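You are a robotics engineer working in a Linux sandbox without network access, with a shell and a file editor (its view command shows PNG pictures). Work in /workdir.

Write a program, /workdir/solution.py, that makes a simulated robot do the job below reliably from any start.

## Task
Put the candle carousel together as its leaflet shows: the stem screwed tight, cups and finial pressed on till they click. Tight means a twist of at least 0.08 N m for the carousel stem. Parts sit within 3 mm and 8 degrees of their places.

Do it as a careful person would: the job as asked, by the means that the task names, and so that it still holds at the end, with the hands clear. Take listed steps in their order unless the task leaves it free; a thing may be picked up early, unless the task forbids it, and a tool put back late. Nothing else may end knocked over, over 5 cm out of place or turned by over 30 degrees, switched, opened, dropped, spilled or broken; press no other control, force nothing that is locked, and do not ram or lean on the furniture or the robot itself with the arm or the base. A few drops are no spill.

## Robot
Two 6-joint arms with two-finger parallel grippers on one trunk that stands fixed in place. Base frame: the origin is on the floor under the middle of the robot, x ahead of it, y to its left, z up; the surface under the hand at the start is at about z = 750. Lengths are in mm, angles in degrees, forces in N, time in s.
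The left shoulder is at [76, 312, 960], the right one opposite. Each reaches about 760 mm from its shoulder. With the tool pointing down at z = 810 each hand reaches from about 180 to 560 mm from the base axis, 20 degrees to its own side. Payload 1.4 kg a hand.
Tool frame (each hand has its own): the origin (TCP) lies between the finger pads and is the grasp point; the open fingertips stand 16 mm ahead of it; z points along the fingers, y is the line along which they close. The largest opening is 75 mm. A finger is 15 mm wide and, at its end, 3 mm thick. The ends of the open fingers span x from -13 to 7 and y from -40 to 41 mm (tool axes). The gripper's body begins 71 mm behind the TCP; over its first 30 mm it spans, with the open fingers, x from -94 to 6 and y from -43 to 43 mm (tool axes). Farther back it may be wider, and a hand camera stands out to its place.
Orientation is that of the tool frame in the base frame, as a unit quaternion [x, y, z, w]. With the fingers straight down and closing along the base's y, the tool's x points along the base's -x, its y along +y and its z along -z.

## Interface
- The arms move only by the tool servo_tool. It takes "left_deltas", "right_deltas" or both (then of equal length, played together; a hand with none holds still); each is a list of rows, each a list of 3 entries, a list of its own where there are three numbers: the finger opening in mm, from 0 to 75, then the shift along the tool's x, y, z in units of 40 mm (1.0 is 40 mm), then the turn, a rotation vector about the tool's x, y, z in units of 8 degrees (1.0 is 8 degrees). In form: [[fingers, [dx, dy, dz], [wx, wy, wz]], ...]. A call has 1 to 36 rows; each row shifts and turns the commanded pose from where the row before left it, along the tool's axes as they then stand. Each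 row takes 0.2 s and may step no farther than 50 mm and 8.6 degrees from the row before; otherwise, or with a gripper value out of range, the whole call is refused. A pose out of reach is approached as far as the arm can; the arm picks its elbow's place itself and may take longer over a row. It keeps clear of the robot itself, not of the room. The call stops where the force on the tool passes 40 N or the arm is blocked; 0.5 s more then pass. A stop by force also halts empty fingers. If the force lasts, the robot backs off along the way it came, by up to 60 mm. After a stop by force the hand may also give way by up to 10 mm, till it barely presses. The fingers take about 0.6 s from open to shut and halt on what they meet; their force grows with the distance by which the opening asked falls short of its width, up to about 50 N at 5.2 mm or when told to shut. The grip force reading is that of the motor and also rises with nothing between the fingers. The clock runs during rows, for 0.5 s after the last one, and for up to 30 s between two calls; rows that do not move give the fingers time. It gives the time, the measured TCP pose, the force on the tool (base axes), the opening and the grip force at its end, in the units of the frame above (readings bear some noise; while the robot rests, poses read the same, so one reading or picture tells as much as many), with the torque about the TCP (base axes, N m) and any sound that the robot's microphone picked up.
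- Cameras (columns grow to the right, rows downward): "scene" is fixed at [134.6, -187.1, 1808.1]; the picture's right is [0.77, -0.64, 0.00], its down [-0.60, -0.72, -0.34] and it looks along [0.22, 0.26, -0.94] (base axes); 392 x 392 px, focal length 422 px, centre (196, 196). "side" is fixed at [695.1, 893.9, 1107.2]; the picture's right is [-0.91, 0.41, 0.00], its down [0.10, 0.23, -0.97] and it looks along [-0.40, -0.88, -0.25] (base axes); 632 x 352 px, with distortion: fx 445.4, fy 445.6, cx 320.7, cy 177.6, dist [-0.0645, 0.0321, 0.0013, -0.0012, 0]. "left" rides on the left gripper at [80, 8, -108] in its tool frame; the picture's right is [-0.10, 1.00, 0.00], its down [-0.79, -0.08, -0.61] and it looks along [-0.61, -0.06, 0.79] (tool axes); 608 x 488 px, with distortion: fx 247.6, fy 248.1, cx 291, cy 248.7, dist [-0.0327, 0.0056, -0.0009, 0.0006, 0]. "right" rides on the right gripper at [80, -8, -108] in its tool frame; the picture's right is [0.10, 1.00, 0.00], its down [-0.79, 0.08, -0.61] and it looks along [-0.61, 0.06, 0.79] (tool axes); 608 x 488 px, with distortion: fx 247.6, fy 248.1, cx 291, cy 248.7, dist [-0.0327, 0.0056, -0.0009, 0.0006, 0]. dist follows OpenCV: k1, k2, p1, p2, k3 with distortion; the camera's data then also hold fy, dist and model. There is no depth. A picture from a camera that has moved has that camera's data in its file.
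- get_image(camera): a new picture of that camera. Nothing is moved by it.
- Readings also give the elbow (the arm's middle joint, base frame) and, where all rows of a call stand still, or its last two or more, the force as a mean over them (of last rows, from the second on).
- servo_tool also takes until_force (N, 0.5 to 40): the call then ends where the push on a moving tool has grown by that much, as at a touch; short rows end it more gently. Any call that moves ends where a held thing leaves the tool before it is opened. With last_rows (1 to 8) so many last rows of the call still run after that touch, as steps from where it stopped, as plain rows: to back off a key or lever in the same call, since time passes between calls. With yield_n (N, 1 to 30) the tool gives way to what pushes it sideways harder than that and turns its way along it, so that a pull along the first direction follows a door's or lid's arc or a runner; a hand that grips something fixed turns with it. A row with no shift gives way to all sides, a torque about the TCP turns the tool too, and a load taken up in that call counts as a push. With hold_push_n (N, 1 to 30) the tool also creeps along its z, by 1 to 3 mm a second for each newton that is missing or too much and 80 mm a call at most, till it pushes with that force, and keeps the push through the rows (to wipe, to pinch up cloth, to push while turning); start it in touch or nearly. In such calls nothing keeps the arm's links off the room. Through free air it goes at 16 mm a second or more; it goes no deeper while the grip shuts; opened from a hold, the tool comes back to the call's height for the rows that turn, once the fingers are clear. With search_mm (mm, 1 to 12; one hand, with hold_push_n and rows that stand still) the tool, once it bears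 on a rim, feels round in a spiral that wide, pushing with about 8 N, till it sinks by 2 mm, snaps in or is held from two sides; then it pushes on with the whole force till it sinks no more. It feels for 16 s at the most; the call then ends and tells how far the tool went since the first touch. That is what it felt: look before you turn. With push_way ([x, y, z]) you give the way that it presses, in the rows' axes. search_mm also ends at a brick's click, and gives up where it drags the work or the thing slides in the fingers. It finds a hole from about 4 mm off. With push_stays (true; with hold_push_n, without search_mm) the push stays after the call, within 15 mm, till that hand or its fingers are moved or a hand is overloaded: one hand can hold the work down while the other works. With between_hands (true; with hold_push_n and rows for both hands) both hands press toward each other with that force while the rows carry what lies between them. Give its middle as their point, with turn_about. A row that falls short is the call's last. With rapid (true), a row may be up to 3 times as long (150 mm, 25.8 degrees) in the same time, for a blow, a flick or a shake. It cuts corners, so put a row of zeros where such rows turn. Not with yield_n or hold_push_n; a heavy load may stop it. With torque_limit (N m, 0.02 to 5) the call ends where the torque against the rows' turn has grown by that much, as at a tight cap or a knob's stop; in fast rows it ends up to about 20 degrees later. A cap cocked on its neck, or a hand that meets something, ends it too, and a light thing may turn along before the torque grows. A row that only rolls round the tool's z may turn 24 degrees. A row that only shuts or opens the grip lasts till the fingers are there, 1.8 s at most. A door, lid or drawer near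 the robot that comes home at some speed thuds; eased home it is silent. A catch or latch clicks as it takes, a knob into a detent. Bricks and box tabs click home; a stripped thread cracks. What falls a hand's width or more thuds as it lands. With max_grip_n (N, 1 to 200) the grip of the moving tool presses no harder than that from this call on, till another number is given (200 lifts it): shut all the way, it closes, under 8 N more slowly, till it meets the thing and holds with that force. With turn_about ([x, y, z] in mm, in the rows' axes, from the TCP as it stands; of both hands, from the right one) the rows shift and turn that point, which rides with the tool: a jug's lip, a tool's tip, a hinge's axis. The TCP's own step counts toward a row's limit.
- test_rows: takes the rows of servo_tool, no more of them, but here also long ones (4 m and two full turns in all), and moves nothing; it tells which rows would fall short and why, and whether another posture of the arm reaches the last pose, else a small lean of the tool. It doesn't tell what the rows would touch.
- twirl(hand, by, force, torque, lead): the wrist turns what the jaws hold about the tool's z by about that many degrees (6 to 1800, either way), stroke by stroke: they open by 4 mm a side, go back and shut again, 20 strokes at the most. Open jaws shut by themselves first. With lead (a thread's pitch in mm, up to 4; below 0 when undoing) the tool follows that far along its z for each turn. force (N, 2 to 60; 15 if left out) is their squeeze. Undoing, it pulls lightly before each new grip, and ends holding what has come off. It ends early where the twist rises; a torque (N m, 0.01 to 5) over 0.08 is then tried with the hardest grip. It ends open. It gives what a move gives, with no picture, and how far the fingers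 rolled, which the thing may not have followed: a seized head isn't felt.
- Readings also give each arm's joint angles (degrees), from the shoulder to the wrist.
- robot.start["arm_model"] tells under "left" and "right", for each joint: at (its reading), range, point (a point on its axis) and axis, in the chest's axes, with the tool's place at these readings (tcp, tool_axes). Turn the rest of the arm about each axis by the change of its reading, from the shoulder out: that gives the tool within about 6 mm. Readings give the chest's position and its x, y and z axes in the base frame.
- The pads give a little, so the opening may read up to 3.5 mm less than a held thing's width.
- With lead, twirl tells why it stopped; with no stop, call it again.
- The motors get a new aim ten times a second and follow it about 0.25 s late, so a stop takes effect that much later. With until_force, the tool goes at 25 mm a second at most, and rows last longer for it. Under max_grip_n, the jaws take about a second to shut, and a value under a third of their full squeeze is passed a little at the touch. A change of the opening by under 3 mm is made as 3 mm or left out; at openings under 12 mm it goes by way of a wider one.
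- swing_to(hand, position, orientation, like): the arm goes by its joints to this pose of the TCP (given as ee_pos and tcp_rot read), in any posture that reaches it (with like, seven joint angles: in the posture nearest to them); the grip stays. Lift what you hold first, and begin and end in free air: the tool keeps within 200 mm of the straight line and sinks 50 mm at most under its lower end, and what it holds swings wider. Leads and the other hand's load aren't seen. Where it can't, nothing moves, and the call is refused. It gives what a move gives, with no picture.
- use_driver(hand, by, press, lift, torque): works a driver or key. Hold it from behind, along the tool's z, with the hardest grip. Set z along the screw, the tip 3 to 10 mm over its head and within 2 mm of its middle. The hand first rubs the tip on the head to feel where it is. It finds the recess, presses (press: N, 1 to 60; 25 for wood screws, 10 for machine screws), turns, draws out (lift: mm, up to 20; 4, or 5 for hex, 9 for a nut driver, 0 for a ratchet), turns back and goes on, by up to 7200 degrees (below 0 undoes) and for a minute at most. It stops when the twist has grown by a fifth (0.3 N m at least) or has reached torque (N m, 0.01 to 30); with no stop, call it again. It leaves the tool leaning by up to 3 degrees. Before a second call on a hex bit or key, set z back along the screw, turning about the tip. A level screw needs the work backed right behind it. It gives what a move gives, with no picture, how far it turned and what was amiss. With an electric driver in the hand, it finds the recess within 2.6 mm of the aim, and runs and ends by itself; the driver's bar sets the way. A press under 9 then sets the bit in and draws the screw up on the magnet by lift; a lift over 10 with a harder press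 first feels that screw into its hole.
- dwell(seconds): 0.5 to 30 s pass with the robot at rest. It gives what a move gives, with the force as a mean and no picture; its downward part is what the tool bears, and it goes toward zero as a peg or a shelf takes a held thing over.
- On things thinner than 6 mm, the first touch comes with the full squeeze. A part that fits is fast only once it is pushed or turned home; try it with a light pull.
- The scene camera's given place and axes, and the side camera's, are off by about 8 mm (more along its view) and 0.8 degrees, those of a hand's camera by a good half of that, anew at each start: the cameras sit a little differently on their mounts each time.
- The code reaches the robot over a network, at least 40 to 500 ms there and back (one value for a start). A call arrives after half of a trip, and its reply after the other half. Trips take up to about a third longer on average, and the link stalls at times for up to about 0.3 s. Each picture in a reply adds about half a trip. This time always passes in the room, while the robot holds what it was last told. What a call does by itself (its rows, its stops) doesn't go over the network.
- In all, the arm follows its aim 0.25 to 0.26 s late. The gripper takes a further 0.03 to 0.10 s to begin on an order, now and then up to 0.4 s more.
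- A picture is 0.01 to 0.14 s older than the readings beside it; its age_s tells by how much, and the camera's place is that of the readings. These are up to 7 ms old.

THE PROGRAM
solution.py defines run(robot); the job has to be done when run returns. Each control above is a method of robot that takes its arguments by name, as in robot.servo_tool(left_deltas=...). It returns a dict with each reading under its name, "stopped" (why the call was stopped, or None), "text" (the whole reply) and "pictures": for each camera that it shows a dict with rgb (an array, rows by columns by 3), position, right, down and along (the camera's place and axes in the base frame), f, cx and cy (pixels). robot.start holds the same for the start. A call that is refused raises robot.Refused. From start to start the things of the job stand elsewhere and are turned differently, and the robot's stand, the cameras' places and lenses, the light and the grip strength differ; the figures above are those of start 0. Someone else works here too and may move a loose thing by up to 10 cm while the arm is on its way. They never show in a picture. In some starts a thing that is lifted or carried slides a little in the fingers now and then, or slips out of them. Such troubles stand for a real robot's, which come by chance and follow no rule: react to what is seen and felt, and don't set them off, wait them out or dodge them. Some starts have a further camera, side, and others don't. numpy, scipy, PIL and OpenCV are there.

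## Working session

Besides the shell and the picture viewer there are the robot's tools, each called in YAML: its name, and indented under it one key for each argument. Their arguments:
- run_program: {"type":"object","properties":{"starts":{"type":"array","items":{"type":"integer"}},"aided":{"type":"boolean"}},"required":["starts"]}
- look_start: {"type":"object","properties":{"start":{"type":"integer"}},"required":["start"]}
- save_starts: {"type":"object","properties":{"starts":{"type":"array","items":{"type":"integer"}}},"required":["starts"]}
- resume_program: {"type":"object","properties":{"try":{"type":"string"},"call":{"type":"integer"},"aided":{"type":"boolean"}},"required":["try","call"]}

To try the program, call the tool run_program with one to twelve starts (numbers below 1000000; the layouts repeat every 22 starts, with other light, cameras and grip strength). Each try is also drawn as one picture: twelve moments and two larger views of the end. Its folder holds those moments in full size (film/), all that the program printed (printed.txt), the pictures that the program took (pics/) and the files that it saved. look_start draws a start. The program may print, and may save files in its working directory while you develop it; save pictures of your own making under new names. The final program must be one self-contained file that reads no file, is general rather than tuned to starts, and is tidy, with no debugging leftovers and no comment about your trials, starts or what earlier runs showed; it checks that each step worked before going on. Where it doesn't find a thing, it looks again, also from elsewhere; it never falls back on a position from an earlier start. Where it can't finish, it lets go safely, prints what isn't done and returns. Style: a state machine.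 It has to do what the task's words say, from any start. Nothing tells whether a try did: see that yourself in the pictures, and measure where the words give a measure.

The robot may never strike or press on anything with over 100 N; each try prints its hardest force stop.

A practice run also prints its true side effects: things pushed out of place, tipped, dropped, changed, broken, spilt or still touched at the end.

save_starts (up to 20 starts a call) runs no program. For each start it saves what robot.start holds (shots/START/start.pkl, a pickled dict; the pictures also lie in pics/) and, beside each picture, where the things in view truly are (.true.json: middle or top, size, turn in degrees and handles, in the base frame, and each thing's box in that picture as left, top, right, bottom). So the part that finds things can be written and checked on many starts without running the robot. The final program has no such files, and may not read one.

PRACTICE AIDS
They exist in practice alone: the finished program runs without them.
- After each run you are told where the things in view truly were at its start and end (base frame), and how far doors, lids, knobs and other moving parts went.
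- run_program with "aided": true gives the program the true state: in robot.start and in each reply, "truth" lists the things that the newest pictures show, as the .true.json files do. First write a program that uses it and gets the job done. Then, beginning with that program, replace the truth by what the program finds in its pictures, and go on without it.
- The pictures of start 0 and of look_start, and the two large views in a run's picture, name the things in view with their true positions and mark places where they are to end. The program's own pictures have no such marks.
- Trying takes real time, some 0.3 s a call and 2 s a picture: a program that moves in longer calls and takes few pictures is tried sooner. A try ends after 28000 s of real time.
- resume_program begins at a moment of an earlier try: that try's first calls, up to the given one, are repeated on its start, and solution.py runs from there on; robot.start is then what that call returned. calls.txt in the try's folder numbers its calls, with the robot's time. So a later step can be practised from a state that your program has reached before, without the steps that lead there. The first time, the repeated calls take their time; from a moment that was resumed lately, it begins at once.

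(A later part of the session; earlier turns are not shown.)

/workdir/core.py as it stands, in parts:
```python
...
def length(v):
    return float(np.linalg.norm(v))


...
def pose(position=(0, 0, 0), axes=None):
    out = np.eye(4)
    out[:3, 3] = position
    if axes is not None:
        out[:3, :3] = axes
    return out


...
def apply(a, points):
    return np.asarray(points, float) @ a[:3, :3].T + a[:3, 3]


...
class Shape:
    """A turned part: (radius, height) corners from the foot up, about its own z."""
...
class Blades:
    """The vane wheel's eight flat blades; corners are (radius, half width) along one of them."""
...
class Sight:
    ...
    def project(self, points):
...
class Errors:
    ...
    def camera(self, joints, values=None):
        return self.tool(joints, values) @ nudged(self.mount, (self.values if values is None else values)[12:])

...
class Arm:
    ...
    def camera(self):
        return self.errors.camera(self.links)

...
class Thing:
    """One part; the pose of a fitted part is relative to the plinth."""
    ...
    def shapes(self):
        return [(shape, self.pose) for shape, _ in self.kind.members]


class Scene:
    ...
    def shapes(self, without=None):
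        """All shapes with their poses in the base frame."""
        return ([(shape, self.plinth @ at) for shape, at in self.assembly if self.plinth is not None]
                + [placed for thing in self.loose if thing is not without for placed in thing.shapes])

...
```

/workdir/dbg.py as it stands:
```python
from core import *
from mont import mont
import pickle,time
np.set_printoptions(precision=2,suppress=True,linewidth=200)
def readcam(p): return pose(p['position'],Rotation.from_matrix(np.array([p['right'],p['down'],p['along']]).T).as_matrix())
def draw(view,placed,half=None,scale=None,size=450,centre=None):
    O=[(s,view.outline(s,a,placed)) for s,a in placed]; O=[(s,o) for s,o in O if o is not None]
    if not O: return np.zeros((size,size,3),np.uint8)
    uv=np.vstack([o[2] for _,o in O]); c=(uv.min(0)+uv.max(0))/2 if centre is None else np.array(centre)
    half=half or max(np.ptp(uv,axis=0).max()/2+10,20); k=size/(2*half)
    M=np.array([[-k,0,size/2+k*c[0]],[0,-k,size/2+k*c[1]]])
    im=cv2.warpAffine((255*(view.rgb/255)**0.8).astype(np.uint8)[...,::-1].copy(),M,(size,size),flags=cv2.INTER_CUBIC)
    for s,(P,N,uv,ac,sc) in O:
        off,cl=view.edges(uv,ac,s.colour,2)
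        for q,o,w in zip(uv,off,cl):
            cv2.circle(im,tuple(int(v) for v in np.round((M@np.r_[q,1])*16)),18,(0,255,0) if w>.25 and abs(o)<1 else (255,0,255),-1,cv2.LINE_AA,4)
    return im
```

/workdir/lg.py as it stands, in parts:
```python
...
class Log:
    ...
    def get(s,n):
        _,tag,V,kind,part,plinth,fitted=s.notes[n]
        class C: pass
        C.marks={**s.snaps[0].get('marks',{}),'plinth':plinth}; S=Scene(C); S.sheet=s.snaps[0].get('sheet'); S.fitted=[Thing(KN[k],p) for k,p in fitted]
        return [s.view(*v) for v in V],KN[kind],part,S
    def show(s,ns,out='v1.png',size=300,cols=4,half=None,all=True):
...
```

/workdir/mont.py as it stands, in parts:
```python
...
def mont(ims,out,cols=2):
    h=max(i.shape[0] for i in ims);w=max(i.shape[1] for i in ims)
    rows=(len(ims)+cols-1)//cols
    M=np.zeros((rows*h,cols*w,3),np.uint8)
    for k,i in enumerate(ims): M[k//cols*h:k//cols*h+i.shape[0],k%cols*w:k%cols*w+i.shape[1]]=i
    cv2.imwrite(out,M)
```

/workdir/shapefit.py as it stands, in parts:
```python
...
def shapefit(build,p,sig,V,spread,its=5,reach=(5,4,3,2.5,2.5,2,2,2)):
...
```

run_program:
  starts: [58,55,50,66,52,54]
  aided: true

```text
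start 58: the program ran to its end; ended at 2680 s after 1085 calls; force stops 0; side effects: none; picture: runs/032_start58/film.png
truly, at the start (base frame, mm): carousel plinth middle [552.0, 53.0, 766.0], turned -177.0 degrees; carousel candle middle [472.0, 325.0, 798.0], turned 90.0 degrees; carousel candle middle [562.0, 325.0, 798.0], turned 90.0 degrees; carousel candle middle [472.0, 375.0, 798.0], turned 90.0 degrees; carousel candle middle [562.0, 375.0, 798.0], turned 90.0 degrees; wooden fir tree middle [557.0, -275.0, 795.0], turned -90.0 degrees; wooden fir tree middle [477.0, -225.0, 795.0], turned -90.0 degrees; vane wheel middle [497.0, -119.0, 776.0], turned -89.0 degrees; candle cup middle [456.0, 203.0, 780.0], turned 126.0 degrees; candle cup middle [557.0, 210.0, 780.0], turned 90.0 degrees; candle cup middle [477.0, 270.0, 780.0], turned 90.0 degrees; candle cup middle [557.0, 270.0, 780.0], turned 90.0 degrees; carousel stem middle [477.0, -275.0, 836.0], turned -90.0 degrees; finial middle [586.0, -190.0, 774.0], turned 116.0 degrees; blue gym shorts middle [420.0, 748.0, 785.0], its own corners (two of the hem, then the upper outer ends) [[451.0, 791.0, 755.0], [353.0, 771.0, 755.0], [354.0, 809.0, 774.0], [430.0, 858.0, 756.0]], the middle of its top edge [334.0, 746.0, 807.0], 21% lying open; shallow washing basket middle [410.0, 740.0, 772.0], turned 0.0 degrees
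truly, at the end (base frame, mm): carousel plinth middle [542.0, 57.0, 766.0], turned 168.0 degrees; carousel candle middle [505.0, 113.0, 815.0], turned 59.0 degrees; carousel candle middle [601.0, 95.0, 815.0], turned 38.0 degrees; carousel candle middle [580.0, 0.0, 815.0], turned 97.0 degrees; carousel candle middle [486.0, 20.0, 815.0], turned 39.0 degrees; wooden fir tree middle [610.0, 43.0, 799.0], turned -22.0 degrees; wooden fir tree middle [474.0, 71.0, 799.0], turned -72.0 degrees; vane wheel middle [582.0, 45.0, 820.0], turned -105.0 degrees; candle cup middle [579.0, 0.0, 784.0], turned 94.0 degrees; candle cup middle [485.0, 20.0, 784.0], turned 51.0 degrees; candle cup middle [599.0, 94.0, 784.0], turned 47.0 degrees; candle cup middle [505.0, 114.0, 784.0], turned -79.0 degrees; carousel stem middle [542.0, 57.0, 841.0], turned -33.0 degrees; finial middle [585.0, -191.0, 774.0], turned -156.0 degrees; candle board middle [517.0, 295.0, 767.0], turned 0.0 degrees; trimmings board middle [517.0, -195.0, 762.0], turned 180.0 degrees

start 55: the program ran to its end; ended at 1779 s after 771 calls; force stops 0; side effects: none; picture: runs/032_start55/film.png
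truly, at the start (base frame, mm): carousel plinth middle [468.0, 94.0, 766.0], turned 87.0 degrees; carousel candle middle [422.0, 375.0, 798.0], turned 90.0 degrees; carousel candle middle [512.0, 375.0, 798.0], turned 90.0 degrees; carousel candle middle [422.0, 425.0, 798.0], turned 90.0 degrees; carousel candle middle [512.0, 425.0, 798.0], turned 90.0 degrees; wooden fir tree middle [507.0, -225.0, 795.0], turned -90.0 degrees; wooden fir tree middle [427.0, -175.0, 795.0], turned -90.0 degrees; vane wheel middle [467.0, -95.0, 776.0], turned -90.0 degrees; candle cup middle [393.0, 256.0, 780.0], turned -40.0 degrees; candle cup middle [507.0, 260.0, 780.0], turned 90.0 degrees; candle cup middle [377.0, 330.0, 766.0], turned -94.0 degrees; candle cup middle [501.0, 332.0, 780.0], turned 48.0 degrees; carousel stem middle [427.0, -225.0, 836.0], turned -90.0 degrees; finial middle [507.0, -175.0, 781.0], turned -90.0 degrees; candle board middle [467.0, 345.0, 767.0], turned 0.0 degrees; trimmings board middle [467.0, -145.0, 762.0], turned -180.0 degrees
truly, at the end (base frame, mm): carousel plinth middle [467.0, 97.0, 766.0], turned 83.0 degrees; carousel candle middle [425.0, 151.0, 815.0], turned 142.0 degrees; carousel candle middle [413.0, 55.0, 815.0], turned 22.0 degrees; carousel candle middle [509.0, 43.0, 815.0], turned 72.0 degrees; carousel candle middle [520.0, 139.0, 815.0], turned 77.0 degrees; wooden fir tree middle [458.0, 27.0, 799.0], turned -19.0 degrees; wooden fir tree middle [476.0, 166.0, 799.0], turned -37.0 degrees; vane wheel middle [467.0, 97.0, 891.0], turned -69.0 degrees; candle cup middle [520.0, 139.0, 784.0], turned 138.0 degrees; candle cup middle [508.0, 43.0, 784.0], turned 61.0 degrees; candle cup middle [413.0, 55.0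, 784.0], turned 132.0 degrees; candle cup middle [425.0, 150.0, 784.0], turned -149.0 degrees; carousel stem middle [467.0, 97.0, 841.0], turned -47.0 degrees; finial middle [467.0, 97.0, 917.0], turned -63.0 degrees; candle board middle [467.0, 345.0, 767.0], turned 0.0 degrees; trimmings board middle [467.0, -145.0, 762.0], turned 180.0 degrees

start 50: the program ran to its end; ended at 2164 s after 812 calls; force stops 0; side effects: none; picture: runs/032_start50/film.png
truly, at the start (base frame, mm): carousel plinth middle [483.0, 44.0, 766.0], turned -91.0 degrees; carousel candle middle [472.0, 325.0, 798.0], turned 90.0 degrees; carousel candle middle [562.0, 325.0, 798.0], turned 90.0 degrees; carousel candle middle [472.0, 375.0, 798.0], turned 90.0 degrees; carousel candle middle [562.0, 375.0, 798.0], turned 90.0 degrees; wooden fir tree middle [557.0, -275.0, 795.0], turned -90.0 degrees; wooden fir tree middle [477.0, -225.0, 795.0], turned -90.0 degrees; vane wheel middle [517.0, -145.0, 776.0], turned -90.0 degrees; candle cup middle [506.0, 212.0, 780.0], turned 135.0 degrees; candle cup middle [448.0, 219.0, 780.0], turned 9.0 degrees; candle cup middle [453.0, 280.0, 780.0], turned 41.0 degrees; candle cup middle [557.0, 270.0, 780.0], turned 90.0 degrees; carousel stem middle [477.0, -275.0, 836.0], turned -90.0 degrees; finial middle [615.0, -245.0, 758.0], turned -41.0 degrees; blue gym shorts middle [420.0, 748.0, 785.0], its own corners (two of the hem, then the upper outer ends) [[451.0, 791.0, 755.0], [353.0, 771.0, 755.0], [354.0, 809.0, 774.0], [430.0, 858.0, 756.0]], the middle of its top edge [334.0, 746.0, 807.0], 21% lying open; candle board middle [517.0, 295.0, 767.0], turned 0.0 degrees
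truly, at the end (base frame, mm): carousel plinth middle [479.0, 43.0, 766.0], turned -95.0 degrees; carousel candle middle [436.0, 95.0, 815.0], turned 64.0 degrees; carousel candle middle [522.0, -9.0, 815.0], turned 23.0 degrees; carousel candle middle [427.0, -1.0, 815.0], turned 55.0 degrees; carousel candle middle [531.0, 86.0, 815.0], turned 13.0 degrees; wooden fir tree middle [472.0, -27.0, 799.0], turned -146.0 degrees; wooden fir tree middle [485.0, 112.0, 799.0], turned -47.0 degrees; vane wheel middle [478.0, 42.0, 891.0], turned -58.0 degrees; candle cup middle [436.0, 95.0, 784.0], turned -39.0 degrees; candle cup middle [522.0, -10.0, 784.0], turned 22.0 degrees; candle cup middle [531.0, 86.0, 784.0], turned -147.0 degrees; candle cup middle [427.0, 0.0, 784.0], turned 95.0 degrees; carousel stem middle [479.0, 43.0, 841.0], turned -7.0 degrees; finial middle [479.0, 43.0, 917.0], turned 64.0 degrees; candle board middle [517.0, 295.0, 767.0], turned 0.0 degrees; trimmings board middle [517.0, -195.0, 762.0], turned 180.0 degrees

start 66: the program ran to its end; ended at 2480 s after 1077 calls; force stops 0; side effects: none; picture: runs/032_start66/film.png
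truly, at the start (base frame, mm): carousel plinth middle [484.0, 50.0, 766.0], turned -90.0 degrees; carousel candle middle [422.0, 325.0, 798.0], turned 90.0 degrees; carousel candle middle [512.0, 325.0, 798.0], turned 90.0 degrees; carousel candle middle [422.0, 375.0, 798.0], turned 90.0 degrees; carousel candle middle [512.0, 375.0, 798.0], turned 90.0 degrees; wooden fir tree middle [331.0, -255.0, 763.0], turned -90.0 degrees; wooden fir tree middle [427.0, -225.0, 795.0], turned -90.0 degrees; vane wheel middle [467.0, -145.0, 776.0], turned -90.0 degrees; candle cup middle [403.0, 188.0, 780.0], turned 44.0 degrees; candle cup middle [507.0, 210.0, 780.0], turned 90.0 degrees; candle cup middle [427.0, 270.0, 780.0], turned 90.0 degrees; candle cup middle [507.0, 270.0, 780.0], turned 90.0 degrees; carousel stem middle [427.0, -275.0, 836.0], turned -90.0 degrees; finial middle [586.0, -259.0, 758.0], turned 179.0 degrees; blue gym shorts middle [370.0, 748.0, 785.0], its own corners (two of the hem, then the upper outer ends) [[401.0, 791.0, 755.0], [303.0, 771.0, 755.0], [304.0, 809.0, 774.0], [380.0, 858.0, 756.0]], the middle of its top edge [284.0, 746.0, 807.0], 21% lying open; trimmings board middle [467.0, -195.0, 762.0], turned -180.0 degrees
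truly, at the end (base frame, mm): carousel plinth middle [477.0, 58.0, 766.0], turned -107.0 degrees; carousel candle middle [510.0, -1.0, 815.0], turned 114.0 degrees; carousel candle middle [417.0, 26.0, 815.0], turned -106.0 degrees; carousel candle middle [445.0, 117.0, 815.0], turned 74.0 degrees; carousel candle middle [537.0, 90.0, 815.0], turned 35.0 degrees; wooden fir tree middle [457.0, -9.0, 799.0], turned 25.0 degrees; wooden fir tree middle [497.0, 125.0, 799.0], turned -60.0 degrees; vane wheel middle [477.0, 58.0, 891.0], turned -49.0 degrees; candle cup middle [537.0, 91.0, 784.0], turned -118.0 degrees; candle cup middle [509.0, -1.0, 784.0], turned 75.0 degrees; candle cup middle [445.0, 118.0, 784.0], turned -116.0 degrees; candle cup middle [417.0, 26.0, 784.0], turned 86.0 degrees; carousel stem middle [477.0, 58.0, 841.0], turned -17.0 degrees; finial middle [477.0, 58.0, 917.0], turned 80.0 degrees; candle board middle [467.0, 295.0, 767.0], turned 0.0 degrees; trimmings board middle [467.0, -195.0, 762.0], turned 180.0 degrees

start 52: the program ran to its end; ended at 2054 s after 815 calls; force stops 0; side effects: none; picture: runs/032_start52/film.png
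truly, at the start (base frame, mm): carousel plinth middle [522.0, -52.0, 766.0], turned -83.0 degrees; carousel candle middle [422.0, 225.0, 798.0], turned 90.0 degrees; carousel candle middle [512.0, 225.0, 798.0], turned 90.0 degrees; carousel candle middle [422.0, 275.0, 798.0], turned 90.0 degrees; carousel candle middle [512.0, 275.0, 798.0], turned 90.0 degrees; wooden fir tree middle [536.0, -341.0, 795.0], turned -175.0 degrees; wooden fir tree middle [427.0, -325.0, 795.0], turned -90.0 degrees; vane wheel middle [431.0, -235.0, 776.0], turned 178.0 degrees; candle cup middle [418.0, 90.0, 780.0], turned 73.0 degrees; candle cup middle [480.0, 103.0, 780.0], turned -156.0 degrees; candle cup middle [427.0, 170.0, 780.0], turned 90.0 degrees; candle cup middle [507.0, 170.0, 780.0], turned 90.0 degrees; carousel stem middle [427.0, -375.0, 836.0], turned -90.0 degrees; finial middle [542.0, -249.0, 774.0], turned -144.0 degrees; trimmings board middle [467.0, -295.0, 762.0], turned -180.0 degrees; blue gym shorts middle [370.0, 648.0, 785.0], its own corners (two of the hem, then the upper outer ends) [[401.0, 691.0, 755.0], [303.0, 671.0, 755.0], [304.0, 709.0, 774.0], [380.0, 758.0, 756.0]], the middle of its top edge [284.0, 646.0, 807.0], 21% lying open
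truly, at the end (base frame, mm): carousel plinth middle [518.0, -52.0, 766.0], turned -90.0 degrees; carousel candle middle [566.0, -100.0, 815.0], turned 81.0 degrees; carousel candle middle [470.0, -100.0, 815.0], turned 52.0 degrees; carousel candle middle [470.0, -4.0, 815.0], turned 40.0 degrees; carousel candle middle [567.0, -5.0, 815.0], turned 43.0 degrees; wooden fir tree middle [519.0, 18.0, 799.0], turned 176.0 degrees; wooden fir tree middle [518.0, -122.0, 799.0], turned -110.0 degrees; vane wheel middle [518.0, -53.0, 891.0], turned -141.0 degrees; candle cup middle [566.0, -100.0, 784.0], turned 63.0 degrees; candle cup middle [566.0, -4.0, 784.0], turned -175.0 degrees; candle cup middle [470.0, -100.0, 784.0], turned 50.0 degrees; candle cup middle [470.0, -4.0, 784.0], turned -100.0 degrees; carousel stem middle [518.0, -52.0, 841.0], turned -10.0 degrees; finial middle [518.0, -52.0, 917.0], turned -168.0 degrees; trimmings board middle [467.0, -295.0, 762.0], turned -180.0 degrees; blue gym shorts middle [370.0, 648.0, 785.0], its own corners (two of the hem, then the upper outer ends) [[401.0, 691.0, 755.0], [303.0, 671.0, 755.0], [304.0, 709.0, 774.0], [380.0, 758.0, 756.0]], the middle of its top edge [284.0, 646.0, 807.0], 21% lying open

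start 54: the program ran to its end; ended at 1779 s after 797 calls; force stops 0; side effects: none; picture: runs/032_start54/film.png
truly, at the start (base frame, mm): carousel plinth middle [463.0, 49.0, 766.0], turned 95.0 degrees; carousel candle middle [472.0, 325.0, 798.0], turned 90.0 degrees; carousel candle middle [562.0, 325.0, 798.0], turned 90.0 degrees; carousel candle middle [472.0, 375.0, 798.0], turned 90.0 degrees; carousel candle middle [562.0, 375.0, 798.0], turned 90.0 degrees; wooden fir tree middle [381.0, -205.0, 763.0], turned -85.0 degrees; wooden fir tree middle [384.0, -106.0, 763.0], turned 100.0 degrees; vane wheel middle [517.0, -145.0, 776.0], turned -90.0 degrees; candle cup middle [445.0, 244.0, 780.0], turned -169.0 degrees; candle cup middle [528.0, 216.0, 780.0], turned -146.0 degrees; candle cup middle [505.0, 278.0, 780.0], turned -120.0 degrees; candle cup middle [557.0, 270.0, 780.0], turned 90.0 degrees; carousel stem middle [477.0, -275.0, 836.0], turned -90.0 degrees; finial middle [557.0, -225.0, 781.0], turned -90.0 degrees; trimmings board middle [517.0, -195.0, 762.0], turned -180.0 degrees; blue gym shorts middle [420.0, 748.0, 785.0], its own corners (two of the hem, then the upper outer ends) [[451.0, 791.0, 755.0], [353.0, 771.0, 755.0], [354.0, 809.0, 774.0], [430.0, 858.0, 756.0]], the middle of its top edge [334.0, 746.0, 807.0], 21% lying open
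truly, at the end (base frame, mm): carousel plinth middle [461.0, 49.0, 766.0], turned 90.0 degrees; carousel candle middle [508.0, 1.0, 815.0], turned 79.0 degrees; carousel candle middle [414.0, 98.0, 815.0], turned 51.0 degrees; carousel candle middle [413.0, 2.0, 815.0], turned 0.0 degrees; carousel candle middle [509.0, 97.0, 815.0], turned 40.0 degrees; wooden fir tree middle [461.0, -21.0, 799.0], turned 122.0 degrees; wooden fir tree middle [462.0, 119.0, 799.0], turned -140.0 degrees; vane wheel middle [461.0, 50.0, 891.0], turned -61.0 degrees; candle cup middle [509.0, 97.0, 784.0], turned -169.0 degrees; candle cup middle [509.0, 1.0, 784.0], turned -156.0 degrees; candle cup middle [413.0, 1.0, 784.0], turned -140.0 degrees; candle cup middle [413.0, 97.0, 784.0], turned -78.0 degrees; carousel stem middle [461.0, 49.0, 841.0], turned -30.0 degrees; finial middle [461.0, 49.0, 917.0], turned -67.0 degrees; candle board middle [517.0, 295.0, 767.0], turned 0.0 degrees; trimmings board middle [517.0, -195.0, 762.0], turned -180.0 degrees
```

```bash
cd /workdir; cat > fl.sh <<'E'
grep -v ' > \(sight\|grasp\|carry\|watch\|release\|sink\|inspect\|choose\|press\|lay\)' runs/$1/out.txt | grep -v '  sight\| anchor\|trim\|survey [lr]\| turned ' | sed 's/ P \[.*//; s/ own \[[^]]*\]//; s/  */ /g' | cut -c1-130
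E
cat > sm.sh <<'E'
for d in runs/$1_*; do echo "== $d $(tail -1 $d/out.txt)"; grep -n '^[a-z_]*: \|^Not\|Traceback\|Error' $d/out.txt | cut -c1-140; grep ' choose [a-z]' $d/out.txt | awk '{printf "%s:%s ",$1,$3}'; echo; done
E
sh sm.sh 032; ls -l --time-style=full-iso runs/032_*/log.pkl | awk '{print $7,$9}'; sh fl.sh 032_start58 | sed -n '/choose vane/,$p' | head -70
```

```text
== runs/032_start50 end cpu 254.435699245
32:choose 32:stem 299:choose 299:cup 330:choose 330:cup 360:choose 360:cup 396:choose 396:cup 444:choose 444:tree 490:choose 490:tree 533:choose 533:candle 572:choose 572:candle 609:choose 609:candle 654:choose 654:candle 701:choose 701:vane 736:choose 736:finial 765:choose 765:finial 772:choose 772:finial 804:choose 
== runs/032_start52 end cpu 253.75917505
116:grasp: the fingers have missed the cup
31:choose 31:stem 346:choose 346:cup 359:choose 359:cup 391:choose 391:cup 427:choose 427:cup 435:choose 435:cup 471:choose 471:cup 499:choose 499:tree 530:choose 530:tree 563:choose 563:candle 603:choose 603:candle 636:choose 636:candle 674:choose 674:candle 708:choose 708:vane 741:choose 741:finial 765:choose 765:finial 807:choose 
== runs/032_start54 end cpu 231.308178056
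32:choose 32:stem 287:choose 287:cup 321:choose 321:cup 360:choose 360:cup 389:choose 389:cup 418:choose 418:tree 457:choose 457:tree 503:choose 503:candle 549:choose 549:candle 612:choose 612:candle 661:choose 661:candle 706:choose 706:vane 755:choose 755:finial 789:choose 
== runs/032_start55 end cpu 245.829945707
301:carry: stopped in row 10 (left hand): the held thing left the tool; the commanded pose is now the measured one
31:choose 31:stem 317:choose 317:cup 354:choose 354:cup 390:choose 390:cup 427:choose 427:cup 461:choose 461:tree 495:choose 495:tree 528:choose 528:candle 562:choose 562:candle 597:choose 597:candle 631:choose 631:candle 678:choose 678:vane 700:choose 700:vane 736:choose 736:finial 763:choose 
== runs/032_start58 end cpu 449.618717222
453:survey: the left hand does not see the plinth
498:Not done: vane wheel, finial
36:choose 36:stem 376:choose 376:cup 404:choose 404:cup 443:choose 443:cup 474:choose 474:cup 508:choose 508:tree 546:choose 546:tree 577:choose 577:candle 609:choose 609:candle 646:choose 646:candle 696:choose 696:candle 732:choose 732:vane 
== runs/032_start66 end cpu 303.901360425
43:grasp: stopped in row 5 (right hand): the held thing left the tool; the commanded pose is now the measured one
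389:grasp: the fingers have missed the finial
32:choose 32:stem 48:choose 48:stem 417:choose 417:cup 424:choose 424:cup 458:choose 458:cup 506:choose 506:cup 536:choose 536:cup 567:choose 567:tree 635:choose 635:tree 681:choose 681:candle 713:choose 713:candle 752:choose 752:candle 813:choose 813:candle 902:choose 902:vane 954:choose 954:finial 972:choose 972:finial 1069:choose 
06:30:13.837420695 runs/032_start50/log.pkl
06:29:28.817419303 runs/032_start52/log.pkl
06:25:27.753411850 runs/032_start54/log.pkl
06:25:12.097411366 runs/032_start55/log.pkl
06:39:41.113438235 runs/032_start58/log.pkl
06:35:41.021430811 runs/032_start66/log.pkl
732 choose vane wheel [ 503. -124. 778.] 0 l c16 l-50 a10 -49/50>-21/49 seat 16 
738 above 0.55 [-1.6 0.8 -0.7 -0.2 0. 0.4] T [497, -119, 776] -89 0
743 grip 0.7 14.3 26.1 
748 hover m [0.74 0.78 0.34] miss [ 1.06 2.56 36.14] lean [-1.61 0.35] T [545, 59, 929] -61 0
757 landed m [0.75 0.75 0.39] miss [-2.65 0.83 15.92] lean [0.18 1.26] T [541, 57, 909] -60 0
761 hover m [0.73 0.73 0.29] miss [-4.26 1.42 38.68] lean [-1.04 0.48] T [541, 57, 932] -60 0
769 landed m [0.75 0.77 0.37] miss [ 1.91 -0.21 27.96] lean [0.02 1.13] T [546, 56, 922] -60 0
773 sunk m [0.72 0.75 0.27] miss [10.15 -4.72 20.05] lean [ 9.96 -2.51] T [555, 51, 911] -46 12
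777 sunk m [0.75 0.74 0.29] miss [12.77 -5.53 19.5 ] lean [-7.56 1.61] T [555, 52, 910] -45 4
781 sunk m [0.75 0.75 0.37] miss [11.72 -5.41 16.15] lean [-2.89 2.2 ] T [555, 52, 907] -45 0
786 check vane wheel 0.04 187 [-0.4 -0.3 -1.3 0.1 -2. 2.9] T [582, 45, 820] -105 90
786 > search cpu 200
792 check vane wheel 0.05 457 [-1.9 -0.8 -4.6 -0.3 -2.7 -2. ] T [582, 45, 820] -105 90
797 check vane wheel 0.02 231 [-0.2 -0.1 -0.8 1.3 -1.6 -2.6] T [582, 45, 820] -105 90
801 check vane wheel 0.06 37 [-0.2 0.3 0.6 0.4 -1.4 -2.9] T [582, 45, 820] -105 90
806 check vane wheel -0.0 101 [-0.1 -0.1 1.4 0.3 0.8 -1.1] T [582, 45, 820] -105 90
810 check vane wheel 0.0 0 [0. 0. 0. 0. 0. 0.] T [582, 45, 820] -105 90
815 check vane wheel 0.0 26 [ 0.1 -0.1 0.3 -0.2 0.1 -0.3] T [582, 45, 820] -105 90
819 check vane wheel 0.0 5 [ 0. 0. 0. 0. -0. -0.] T [582, 45, 820] -105 90
824 check vane wheel 0.06 17 [-0.1 -0.2 0.1 0.1 0.1 2.2] T [582, 45, 820] -105 90
829 check vane wheel 0.0 0 [0. 0. 0. 0. 0. 0.] T [582, 45, 820] -105 90
834 check vane wheel 0.0 27 [-0. -0. 0.1 0. -0. -0. ] T [582, 45, 820] -105 90
838 check vane wheel 0.02 35 [-0.1 -0. -0.1 -0.1 -0.1 0. ] T [582, 45, 820] -105 90
844 check vane wheel -0.03 24 [ 0. -0. 0.1 -0.1 -0. 0. ] T [582, 45, 820] -105 90
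849 check vane wheel 0.0 0 [0. 0. 0. 0. 0. 0.] T [582, 45, 820] -105 90
854 check vane wheel 0.0 13 [0. 0. 0. 0. 0. 0.] T [582, 45, 820] -105 90
858 check vane wheel 0.0 22 [ 0. 0. 0. -0. 0. -0.] T [582, 45, 820] -105 90
862 check vane wheel 0.0 0 [0. 0. 0. 0. 0. 0.] T [582, 45, 820] -105 90
862 > survey cpu 225
905 check vane wheel 0.02 1917 [ 0.9 0.5 -0.8 -0.6 -0.9 -1.8] T [582, 45, 820] -105 90
905 surveyed 
905 > search cpu 340
910 check vane wheel 0.03 451 [ 0.5 -0. 0.6 -0.9 0.6 0.8] T [582, 45, 820] -105 90
910 found finial 0.61 [497. 29. 785.] 0 
915 check vane wheel 0.11 106 [ 1.6 -2.2 -0.6 1.1 -1. -0.8] T [582, 45, 820] -105 90
920 check vane wheel 0.03 443 [-0. -1.7 -4.3 1.8 0.7 -0.1] T [582, 45, 820] -105 90
925 check vane wheel 0.03 212 [ 0.2 0.4 -1.8 -0.8 -1.3 2.2] T [582, 45, 820] -105 90
930 check vane wheel 0.05 77 [ 0.2 0. 1.7 0.7 1.1 -2.5] T [582, 45, 820] -105 90
935 check vane wheel 0.06 21 [ 0.1 -0.1 1. -0.8 0. -4.5] T [582, 45, 820] -105 90
939 check vane wheel 0.0 0 [0. 0. 0. 0. 0. 0.] T [582, 45, 820] -105 90
944 check vane wheel 0.0 25 [ 0. 0. 0. -0. -0. -0.] T [582, 45, 820] -105 90
949 check vane wheel 0.0 0 [0. 0. 0. 0. 0. 0.] T [582, 45, 820] -105 90
955 check vane wheel 0.0 14 [ 0. -0. 0.4 -0. -0.3 -0.3] T [582, 45, 820] -105 90
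959 check vane wheel 0.0 27 [-0. 0. -0.3 -0.2 -0.2 0.5] T [582, 45, 820] -105 90
964 check vane wheel -0.01 24 [-0. 0. 0.1 -0.1 0. -0.2] T [582, 45, 820] -105 90
969 check vane wheel 0.0 0 [0. 0. 0. 0. 0. 0.] T [582, 45, 820] -105 90
975 check vane wheel 0.0 0 [0. 0. 0. 0. 0. 0.] T [582, 45, 820] -105 90
980 check vane wheel 0.0 30 [ 0. -0. 0.1 0. -0. 0.2] T [582, 45, 820] -105 90
984 check vane wheel 0.0 25 [ 0. 0. 1.3 0.3 0.3 -0.8] T [582, 45, 820] -105 90
984 > survey cpu 365
survey: the left hand does not see the plinth
1000 > recover cpu 423
1004 > search cpu 423
1009 check vane wheel 0.03 455 [ 0.9 -0.5 2.5 0.3 0.7 3.8] T [582, 45, 820] -105 90
1009 found finial 0.61 [497. 28. 785.] 0 
1015 check vane wheel 0.09 114 [ 1.4 -1.6 0.2 -1. 1. 2.7] T [582, 45, 820] -105 90
1020 check vane wheel 0.03 464 [-2.7 -0.8 -0.9 2.1 0.8 -3.1] T [582, 45, 820] -105 90
1025 check vane wheel 0.03 174 [-0.1 0.3 -0.3 -1. 0.1 1.9] T [582, 45, 820] -105 90
1031 check vane wheel 0.01 81 [-0. -0.2 0.9 0.3 0.2 1.7] T [582, 45, 820] -105 90
1036 check vane wheel 0.03 18 [ 0.1 -0.1 0.7 -0.5 -0.1 -3.8] T [582, 45, 820] -105 90
1040 check vane wheel 0.0 0 [0. 0. 0. 0. 0. 0.] T [582, 45, 820] -105 90
1045 check vane wheel 0.0 24 [-0. 0. -0. 0. -0. -0.] T [582, 45, 820] -105 90
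1050 check vane wheel 0.0 0 [0. 0. 0. 0. 0. 0.] T [582, 45, 820] -105 90
1055 check vane wheel 0.04 14 [ 0. -0. 0.8 -0. -0.6 -0.7] T [582, 45, 820] -105 90
1059 check vane wheel 0.0 31 [-0. 0. -0.1 0.1 -0. -0.2] T [582, 45, 820] -105 90
1065 check vane wheel -0.01 24 [-0. 0. -0. -0. 0. 0.] T [582, 45, 820] -105 90
1070 check vane wheel 0.0 0 [0. 0. 0. 0. 0. 0.] T [582, 45, 820] -105 90
1076 check vane wheel 0.0 0 [0. 0. 0. 0. 0. 0.] T [582, 45, 820] -105 90
1080 check vane wheel -0.0 30 [-0.1 0. -0.3 0.2 -0. -1.1] T [582, 45, 820] -105 90
1084 check vane wheel 0.04 31 [ 0. 0.1 2.6 0.5 0.5 -1.4] T [582, 45, 820] -105 90
```

```bash
cd /workdir; export OMP_NUM_THREADS=1; python - <<'E'
from lg import *
L=Log('032_start58'); L.show([748,757,769],size=420,cols=4,half=None,all=False)
ims=[]
for n in (757,769):
    V,K,part,S=L.get(n)
    for v in V:
        c=v.project(apply(part,K.middle))[0]
        ims.append(draw(v,Thing(K,part).shapes+S.shapes(),half=65*250/length(part[:3,3]-v.camera[:3,3]),centre=c,size=640))
mont(ims,'v1.png',2)
E
```

```text
(no output)
```

View /workdir/v1.png

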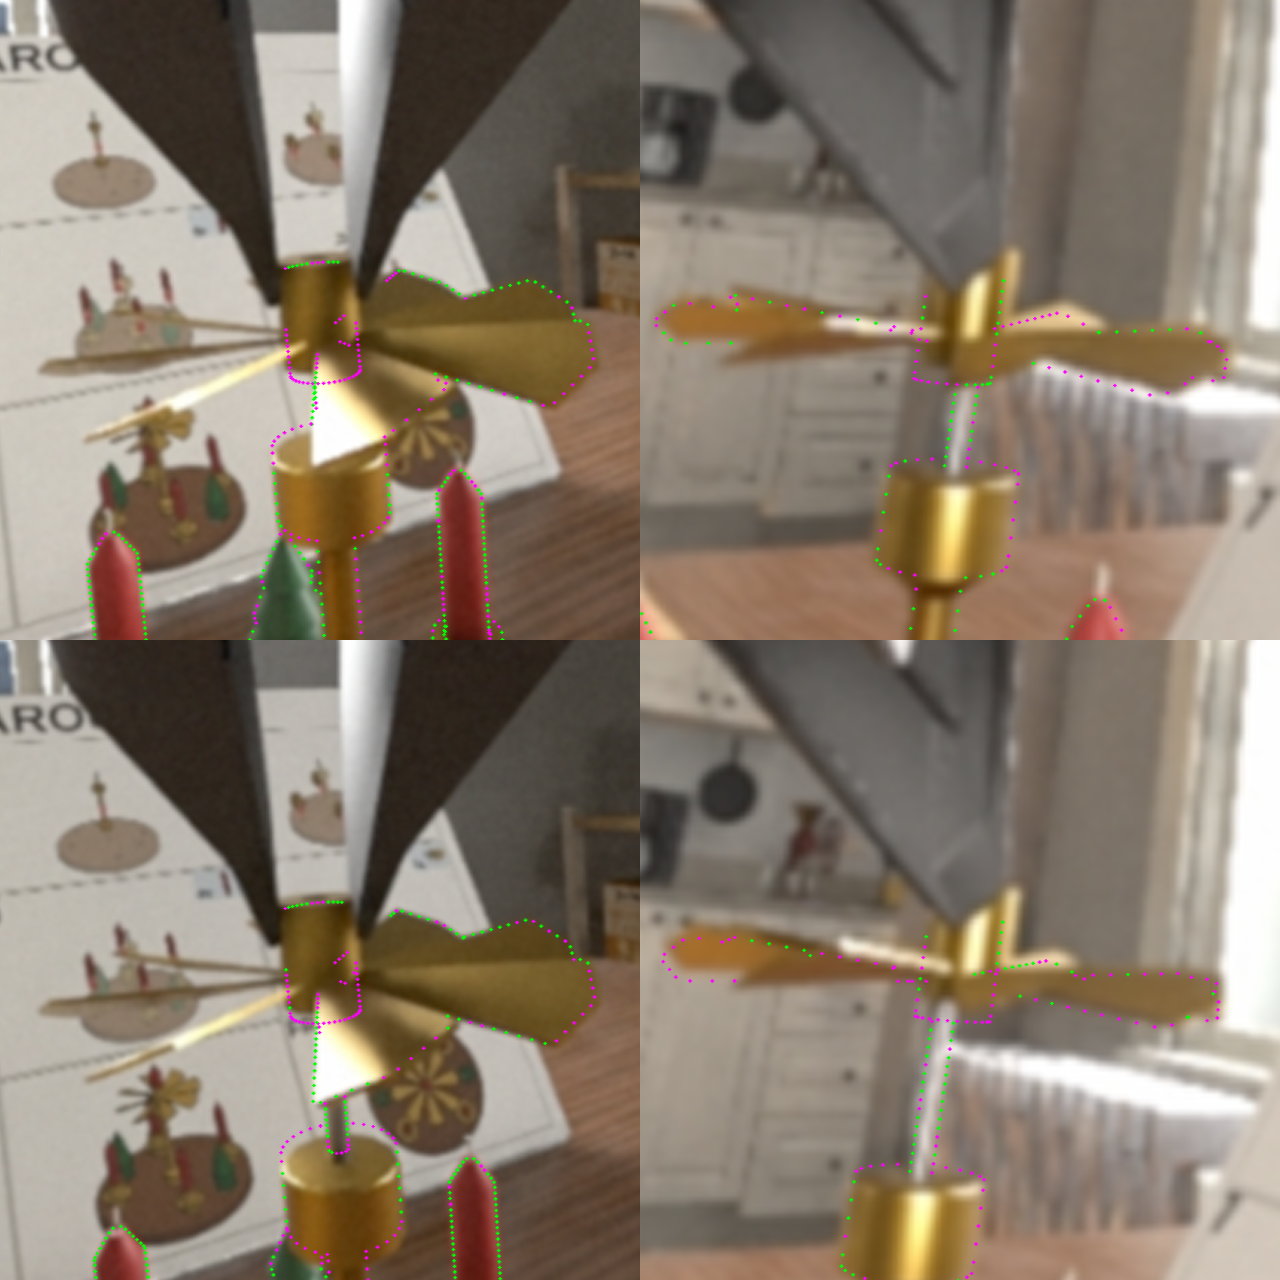

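```bash
cd /workdir; cat shapefit.py; cat mont.py; grep -h 'sunk\|check vane\|landed' runs/032_start5[0245]/out.txt runs/032_start66/out.txt | awk '$0 ~ /T \[[0-9]*, -?[0-9]*, (89|9)/' | sed 's/ P \[.*//; s/ own \[[^]]*\]//; s/  */ /g' | cut -c1-130
```

```text
from dbg import *
from scipy.spatial import cKDTree
def dense(v,M,P):
    U=[];N=[]; eye=v.camera[:3,3]
    for s,a in M:
        at=P@a; pts,n=s.outline(apply(inverse(at),eye),0.4); pts,n=apply(at,pts),n@at[:3,:3].T
        if not len(pts): continue
        uv=v.project(pts); t=unit(v.project(pts+0.1*unit(np.cross(n,pts-eye)))-uv); ac=np.c_[t[:,1],-t[:,0]]
        ac*=np.sign(((v.project(pts+0.1*n)-uv)*ac).sum(1))[:,None]; U.append(uv);N.append(ac)
    return np.vstack(U),np.vstack(N)
def resid(v,M,P,E,A):
    U,N=dense(v,M,P); i=cKDTree(np.c_[U,N*1.5]).query(np.c_[E,A*1.5])[1]
    return ((E-U[i])*N[i]).sum(1)
def shapefit(build,p,sig,V,spread,its=5,reach=(5,4,3,2.5,2.5,2,2,2)):
    p=np.array(p,float); p0=p.copy(); sig=np.array(sig,float); n=len(p)
    for it in range(its):
        M=build(p); H=np.diag(sig**-2.); g=-(p-p0)/sig**2; ms=[]
        for e in V:
            v=e[0]; fit=Fit([v],M,e[1],spread,axes=e[1][:3,:3],reaches=(16,12,8,5,3,2,2)); e[2:]=[fit.pose]; ms.append(fit.match)
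            E=[];A=[];W=[]; placed=[(s,fit.pose@a) for s,a in M]
            for s,at in placed:
                o=v.outline(s,at,placed)
                if o is None: continue
                off,cl=v.edges(o[2],o[3],s.colour,reach[it]); E.append(o[2]+o[3]*off[:,None]); A.append(o[3]); W.append(cl/(1+(off/(.5*reach[it]))**2))
            E=np.vstack(E);A=np.vstack(A);W=np.concatenate(W); r=resid(v,M,fit.pose,E,A); J=np.zeros((len(E),n+6))
            for k in range(n): J[:,k]=-(resid(v,build(p+.2*np.eye(n)[k]),fit.pose,E,A)-r)/.2
            for k in range(6): J[:,n+k]=-(resid(v,M,nudged(fit.pose,.2*np.eye(6)[k]),E,A)-r)/.2
            J=np.clip(J,-8,8); h=J.T@(J*W[:,None]); b=J.T@(W*r); fr=np.kron(np.eye(2),e[1][:3,:3]); pr=fr@np.diag(np.array(spread,float)**-2)@fr.T
            b[n:]-=pr@twist_between(e[1],fit.pose); i=np.linalg.inv(h[n:,n:]+pr)
            H+=h[:n,:n]-h[:n,n:]@i@h[n:,:n]; g+=b[:n]-h[:n,n:]@i@b[n:]
        p=p+np.linalg.solve(H,g); print(p,np.round(ms,2))
    return p
def views(name,idx=None):
    L=pickle.load(open('runs/015_start5/log.pkl','rb')); V=[]
    for i,(t,sh,p,cam,side,tool) in enumerate(L):
        if name in t['name'] and (idx is None or i in idx):
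            R=turn(Z*t['yaw'])@turn(Y*t['tilt']); V.append([View(p,cam,[(hand_at(side,75),tool)]),pose(np.array(t['centre'])+sh-R[:,2]*t['size'][2]/2,R)])
    return V
def show(V,M,out='v1.png',cols=4,size=330): mont([draw(e[0],[(s,e[2]@a) for s,a in M],size=size) for e in V],out,cols)
import sys,cv2,numpy as np
def mont(ims,out,cols=2):
    h=max(i.shape[0] for i in ims);w=max(i.shape[1] for i in ims)
    rows=(len(ims)+cols-1)//cols
    M=np.zeros((rows*h,cols*w,3),np.uint8)
    for k,i in enumerate(ims): M[k//cols*h:k//cols*h+i.shape[0],k%cols*w:k%cols*w+i.shape[1]]=i
    cv2.imwrite(out,M)
727 landed m [0.78 0.76 0.51] miss [-0.68 -2.23 17.04] lean [-0.8 1.95] T [478, 42, 910] -58 2
731 sunk m [0.8 0.77 0.56] miss [-0.89 -1.94 -1.54] lean [0.29 0.14] T [478, 42, 891] -58 2
736 check vane wheel 0.46 312 [-0.6 -1.3 -0.2 -0.3 -0.9 0.6] T [478, 42, 891] -58 0
800 landed m [0.66 0.7 0.6 ] miss [-0.5 -0.02 2.75] lean [1.64 1.69] T [479, 42, 918] 64 2
732 landed m [0.76 0.66 0.52] miss [ 0.16 -1.66 16.66] lean [1.1 0.01] T [517, -52, 909] -141 2
736 sunk m [0.72 0.68 0.46] miss [ 0.2 -2.02 -2.15] lean [-0.68 0.92] T [518, -53, 891] -141 1
741 check vane wheel 0.46 317 [ 0.1 -0.4 -0.1 -0.6 -0.3 -0.1] T [518, -53, 891] -141 0
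793 landed m [0.66 0.51 0.47] miss [2.98 1.84 9.67] lean [0.76 0.97] T [521, -51, 926] -168 0
802 landed m [0.67 0.55 0.48] miss [-0.25 0.02 1.89] lean [3.33 1.92] T [518, -52, 918] -168 3
734 landed m [0.79 0.84 0.53] miss [ 0.74 0.66 29.55] lean [ 0.22 -0.33] T [462, 51, 922] -61 2
737 landed m [0.77 0.87 0.54] miss [ 0.5 0.56 29.67] lean [ 0.29 -0.38] T [462, 52, 922] -61 2
746 landed m [0.78 0.86 0.54] miss [-0.66 -1.99 16.09] lean [2.38 0.95] T [461, 49, 908] -61 4
750 sunk m [0.79 0.85 0.53] miss [-0.14 -1.61 -2.08] lean [-0.31 0.06] T [461, 50, 891] -61 1
755 check vane wheel 0.48 326 [ 0.1 -0.4 -0.1 -0.4 -0.4 -0.1] T [461, 50, 891] -61 0
785 landed m [0.76 0.68 0.61] miss [ 0.18 -0. 2.1 ] lean [-0.32 2.42] T [461, 49, 918] -67 2
727 landed m [0.76 0.73 0.58] miss [-1.06 -0.52 20.64] lean [ 0.65 -0.03] T [466, 97, 913] -69 1
731 sunk m [0.71 0.74 0.56] miss [-0.1 -0.7 -1.94] lean [-0.78 0.59] T [467, 97, 891] -69 1
736 check vane wheel 0.56 306 [ 0. -0. -0.1 0.2 0. 0.1] T [467, 97, 891] -69 0
759 landed m [0.69 0.72 0.7 ] miss [-0.13 0.25 2.19] lean [0.08 0.68] T [466, 97, 918] -64 1
935 landed m [0.73 0.57 0.44] miss [ 2.68 -0.92 29.65] lean [-1.72 0.73] T [479, 57, 922] -49 3
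945 landed m [0.73 0.59 0.5 ] miss [-0.66 -1.89 17.04] lean [1.91 2.46] T [476, 58, 909] -49 4
949 sunk m [0.78 0.53 0.44] miss [ 1.11 -1.36 -2.25] lean [0.2 0.99] T [477, 58, 891] -49 1
954 check vane wheel 0.43 237 [ 0.1 -2. -1.8 0.8 -0.4 -1.1] T [477, 58, 891] -49 0
999 landed m [0.67 0.51 0.32] miss [5.78 3.95 1.31] lean [-0.93 -0.07] T [485, 62, 916] 89 2
1021 landed m [0.66 0.52 0.49] miss [ 3.53 0.48 11.56] lean [-0.74 1.02] T [482, 58, 926] 90 6
1042 landed m [0.64 0.47 0.4 ] miss [-4.22 4.45 4.74] lean [0.34 0.51] T [477, 58, 918] 92 2
1064 landed m [0.6 0.51 0.5 ] miss [0.07 1.06 1.11] lean [0.71 1.07] T [477, 58, 918] 81 1
```

```bash
cd /workdir; export OMP_NUM_THREADS=1; python - <<'E'
from lg import *
ims=[]
for run,ns in (('032_start54',(734,750,755)),('032_start55',(731,736)),('032_start50',(731,))):
  L=Log(run)
  for n in ns:
    V,K,part,S=L.get(n)
    for v in V:
        c=v.project(apply(part,K.middle*.6))[0]
        half=32*250/length(part[:3,3]-v.camera[:3,3]); k=400/(2*half)
        im=draw(v,Thing(K,part).shapes+S.shapes(),half=half,centre=c,size=400); ims.append(im)
mont(ims,'v1.png',4)
E
```

```text
(no output)
```

View /workdir/v1.png

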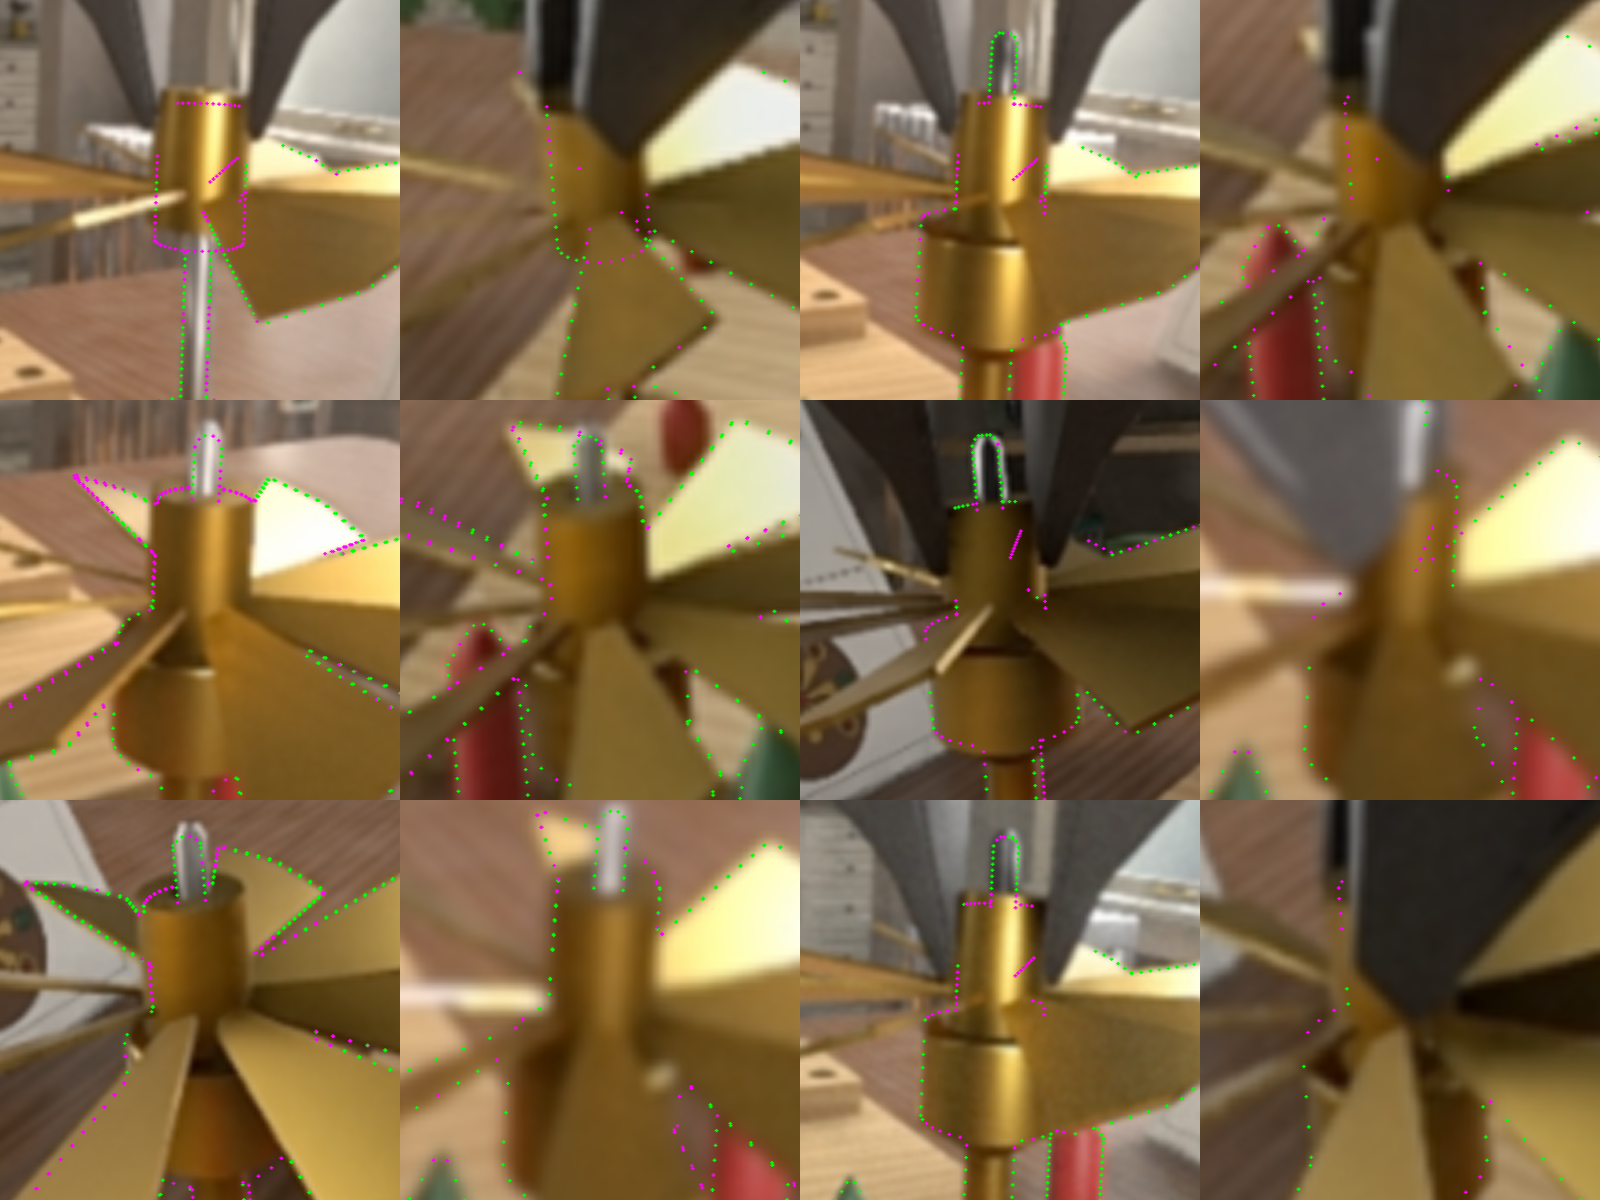

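```bash
cd /workdir; export OMP_NUM_THREADS=1; cat > t53.py <<'E'
from lg import *
from shapefit import *
V=[]
for run in ('032_start54','032_start55','032_start50','032_start52','032_start58','032_start66'):
  L=Log(run)
  ns=[n for n,e in L.notes.items() if e[3]=='vane wheel' and e[1] in ('hover',' sight')][:3]
  for n in ns:
    W,K,part,S=L.get(n)
    for v in W:
        if length(part[:3,3]-v.camera[:3,3])<200 and part[2,3]>760: V.append([v,part])
print(len(V))
def build(p): return [(Shape('w','brass',[(p[0],0),(p[0],p[1])]),pose()),(Blades([(7,p[3]),(p[4],p[5]),(p[6],0)],p[2],p[7]),pose())]
p=shapefit(build,[7,20.5,5,2.2,49.4,11,53.3,22],[1,2,2,1,2,2,2,4],V,[3,3,3,2,2,3],its=6,reach=(4,3,2.5,2.5,2,2))
show(V[:16],build(p),size=400)
E
timeout 550 python t53.py
```

```text
16
[ 7.58 20.07  4.98  2.19 49.54 11.04 53.5  21.55] [0.79 0.88 0.84 0.79 0.81 0.8  0.73 0.86 0.81 0.86 0.69 0.67 0.68 0.76 0.73 0.75]
[ 7.77 19.95  5.02  2.19 49.55 11.03 53.53 21.42] [0.81 0.88 0.87 0.83 0.85 0.79 0.78 0.91 0.83 0.88 0.71 0.72 0.71 0.78 0.74 0.66]
[ 7.83 19.94  5.01  2.17 49.61 11.04 53.62 21.26] [0.82 0.88 0.84 0.82 0.85 0.79 0.77 0.92 0.83 0.89 0.73 0.66 0.75 0.78 0.76 0.66]
[ 7.87 19.92  5.02  2.17 49.69 11.04 53.69 21.02] [0.82 0.86 0.86 0.84 0.87 0.82 0.76 0.91 0.83 0.88 0.74 0.67 0.73 0.77 0.83 0.6 ]
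[ 7.91 19.88  4.97  2.16 49.74 11.03 53.74 20.83] [0.82 0.85 0.85 0.84 0.87 0.8  0.76 0.91 0.84 0.91 0.74 0.7  0.71 0.78 0.81 0.6 ]
[ 7.91 19.93  4.97  2.16 49.87 11.05 53.87 20.74] [0.82 0.86 0.86 0.83 0.87 0.8  0.78 0.92 0.84 0.89 0.73 0.66 0.71 0.78 0.84 0.66]
```

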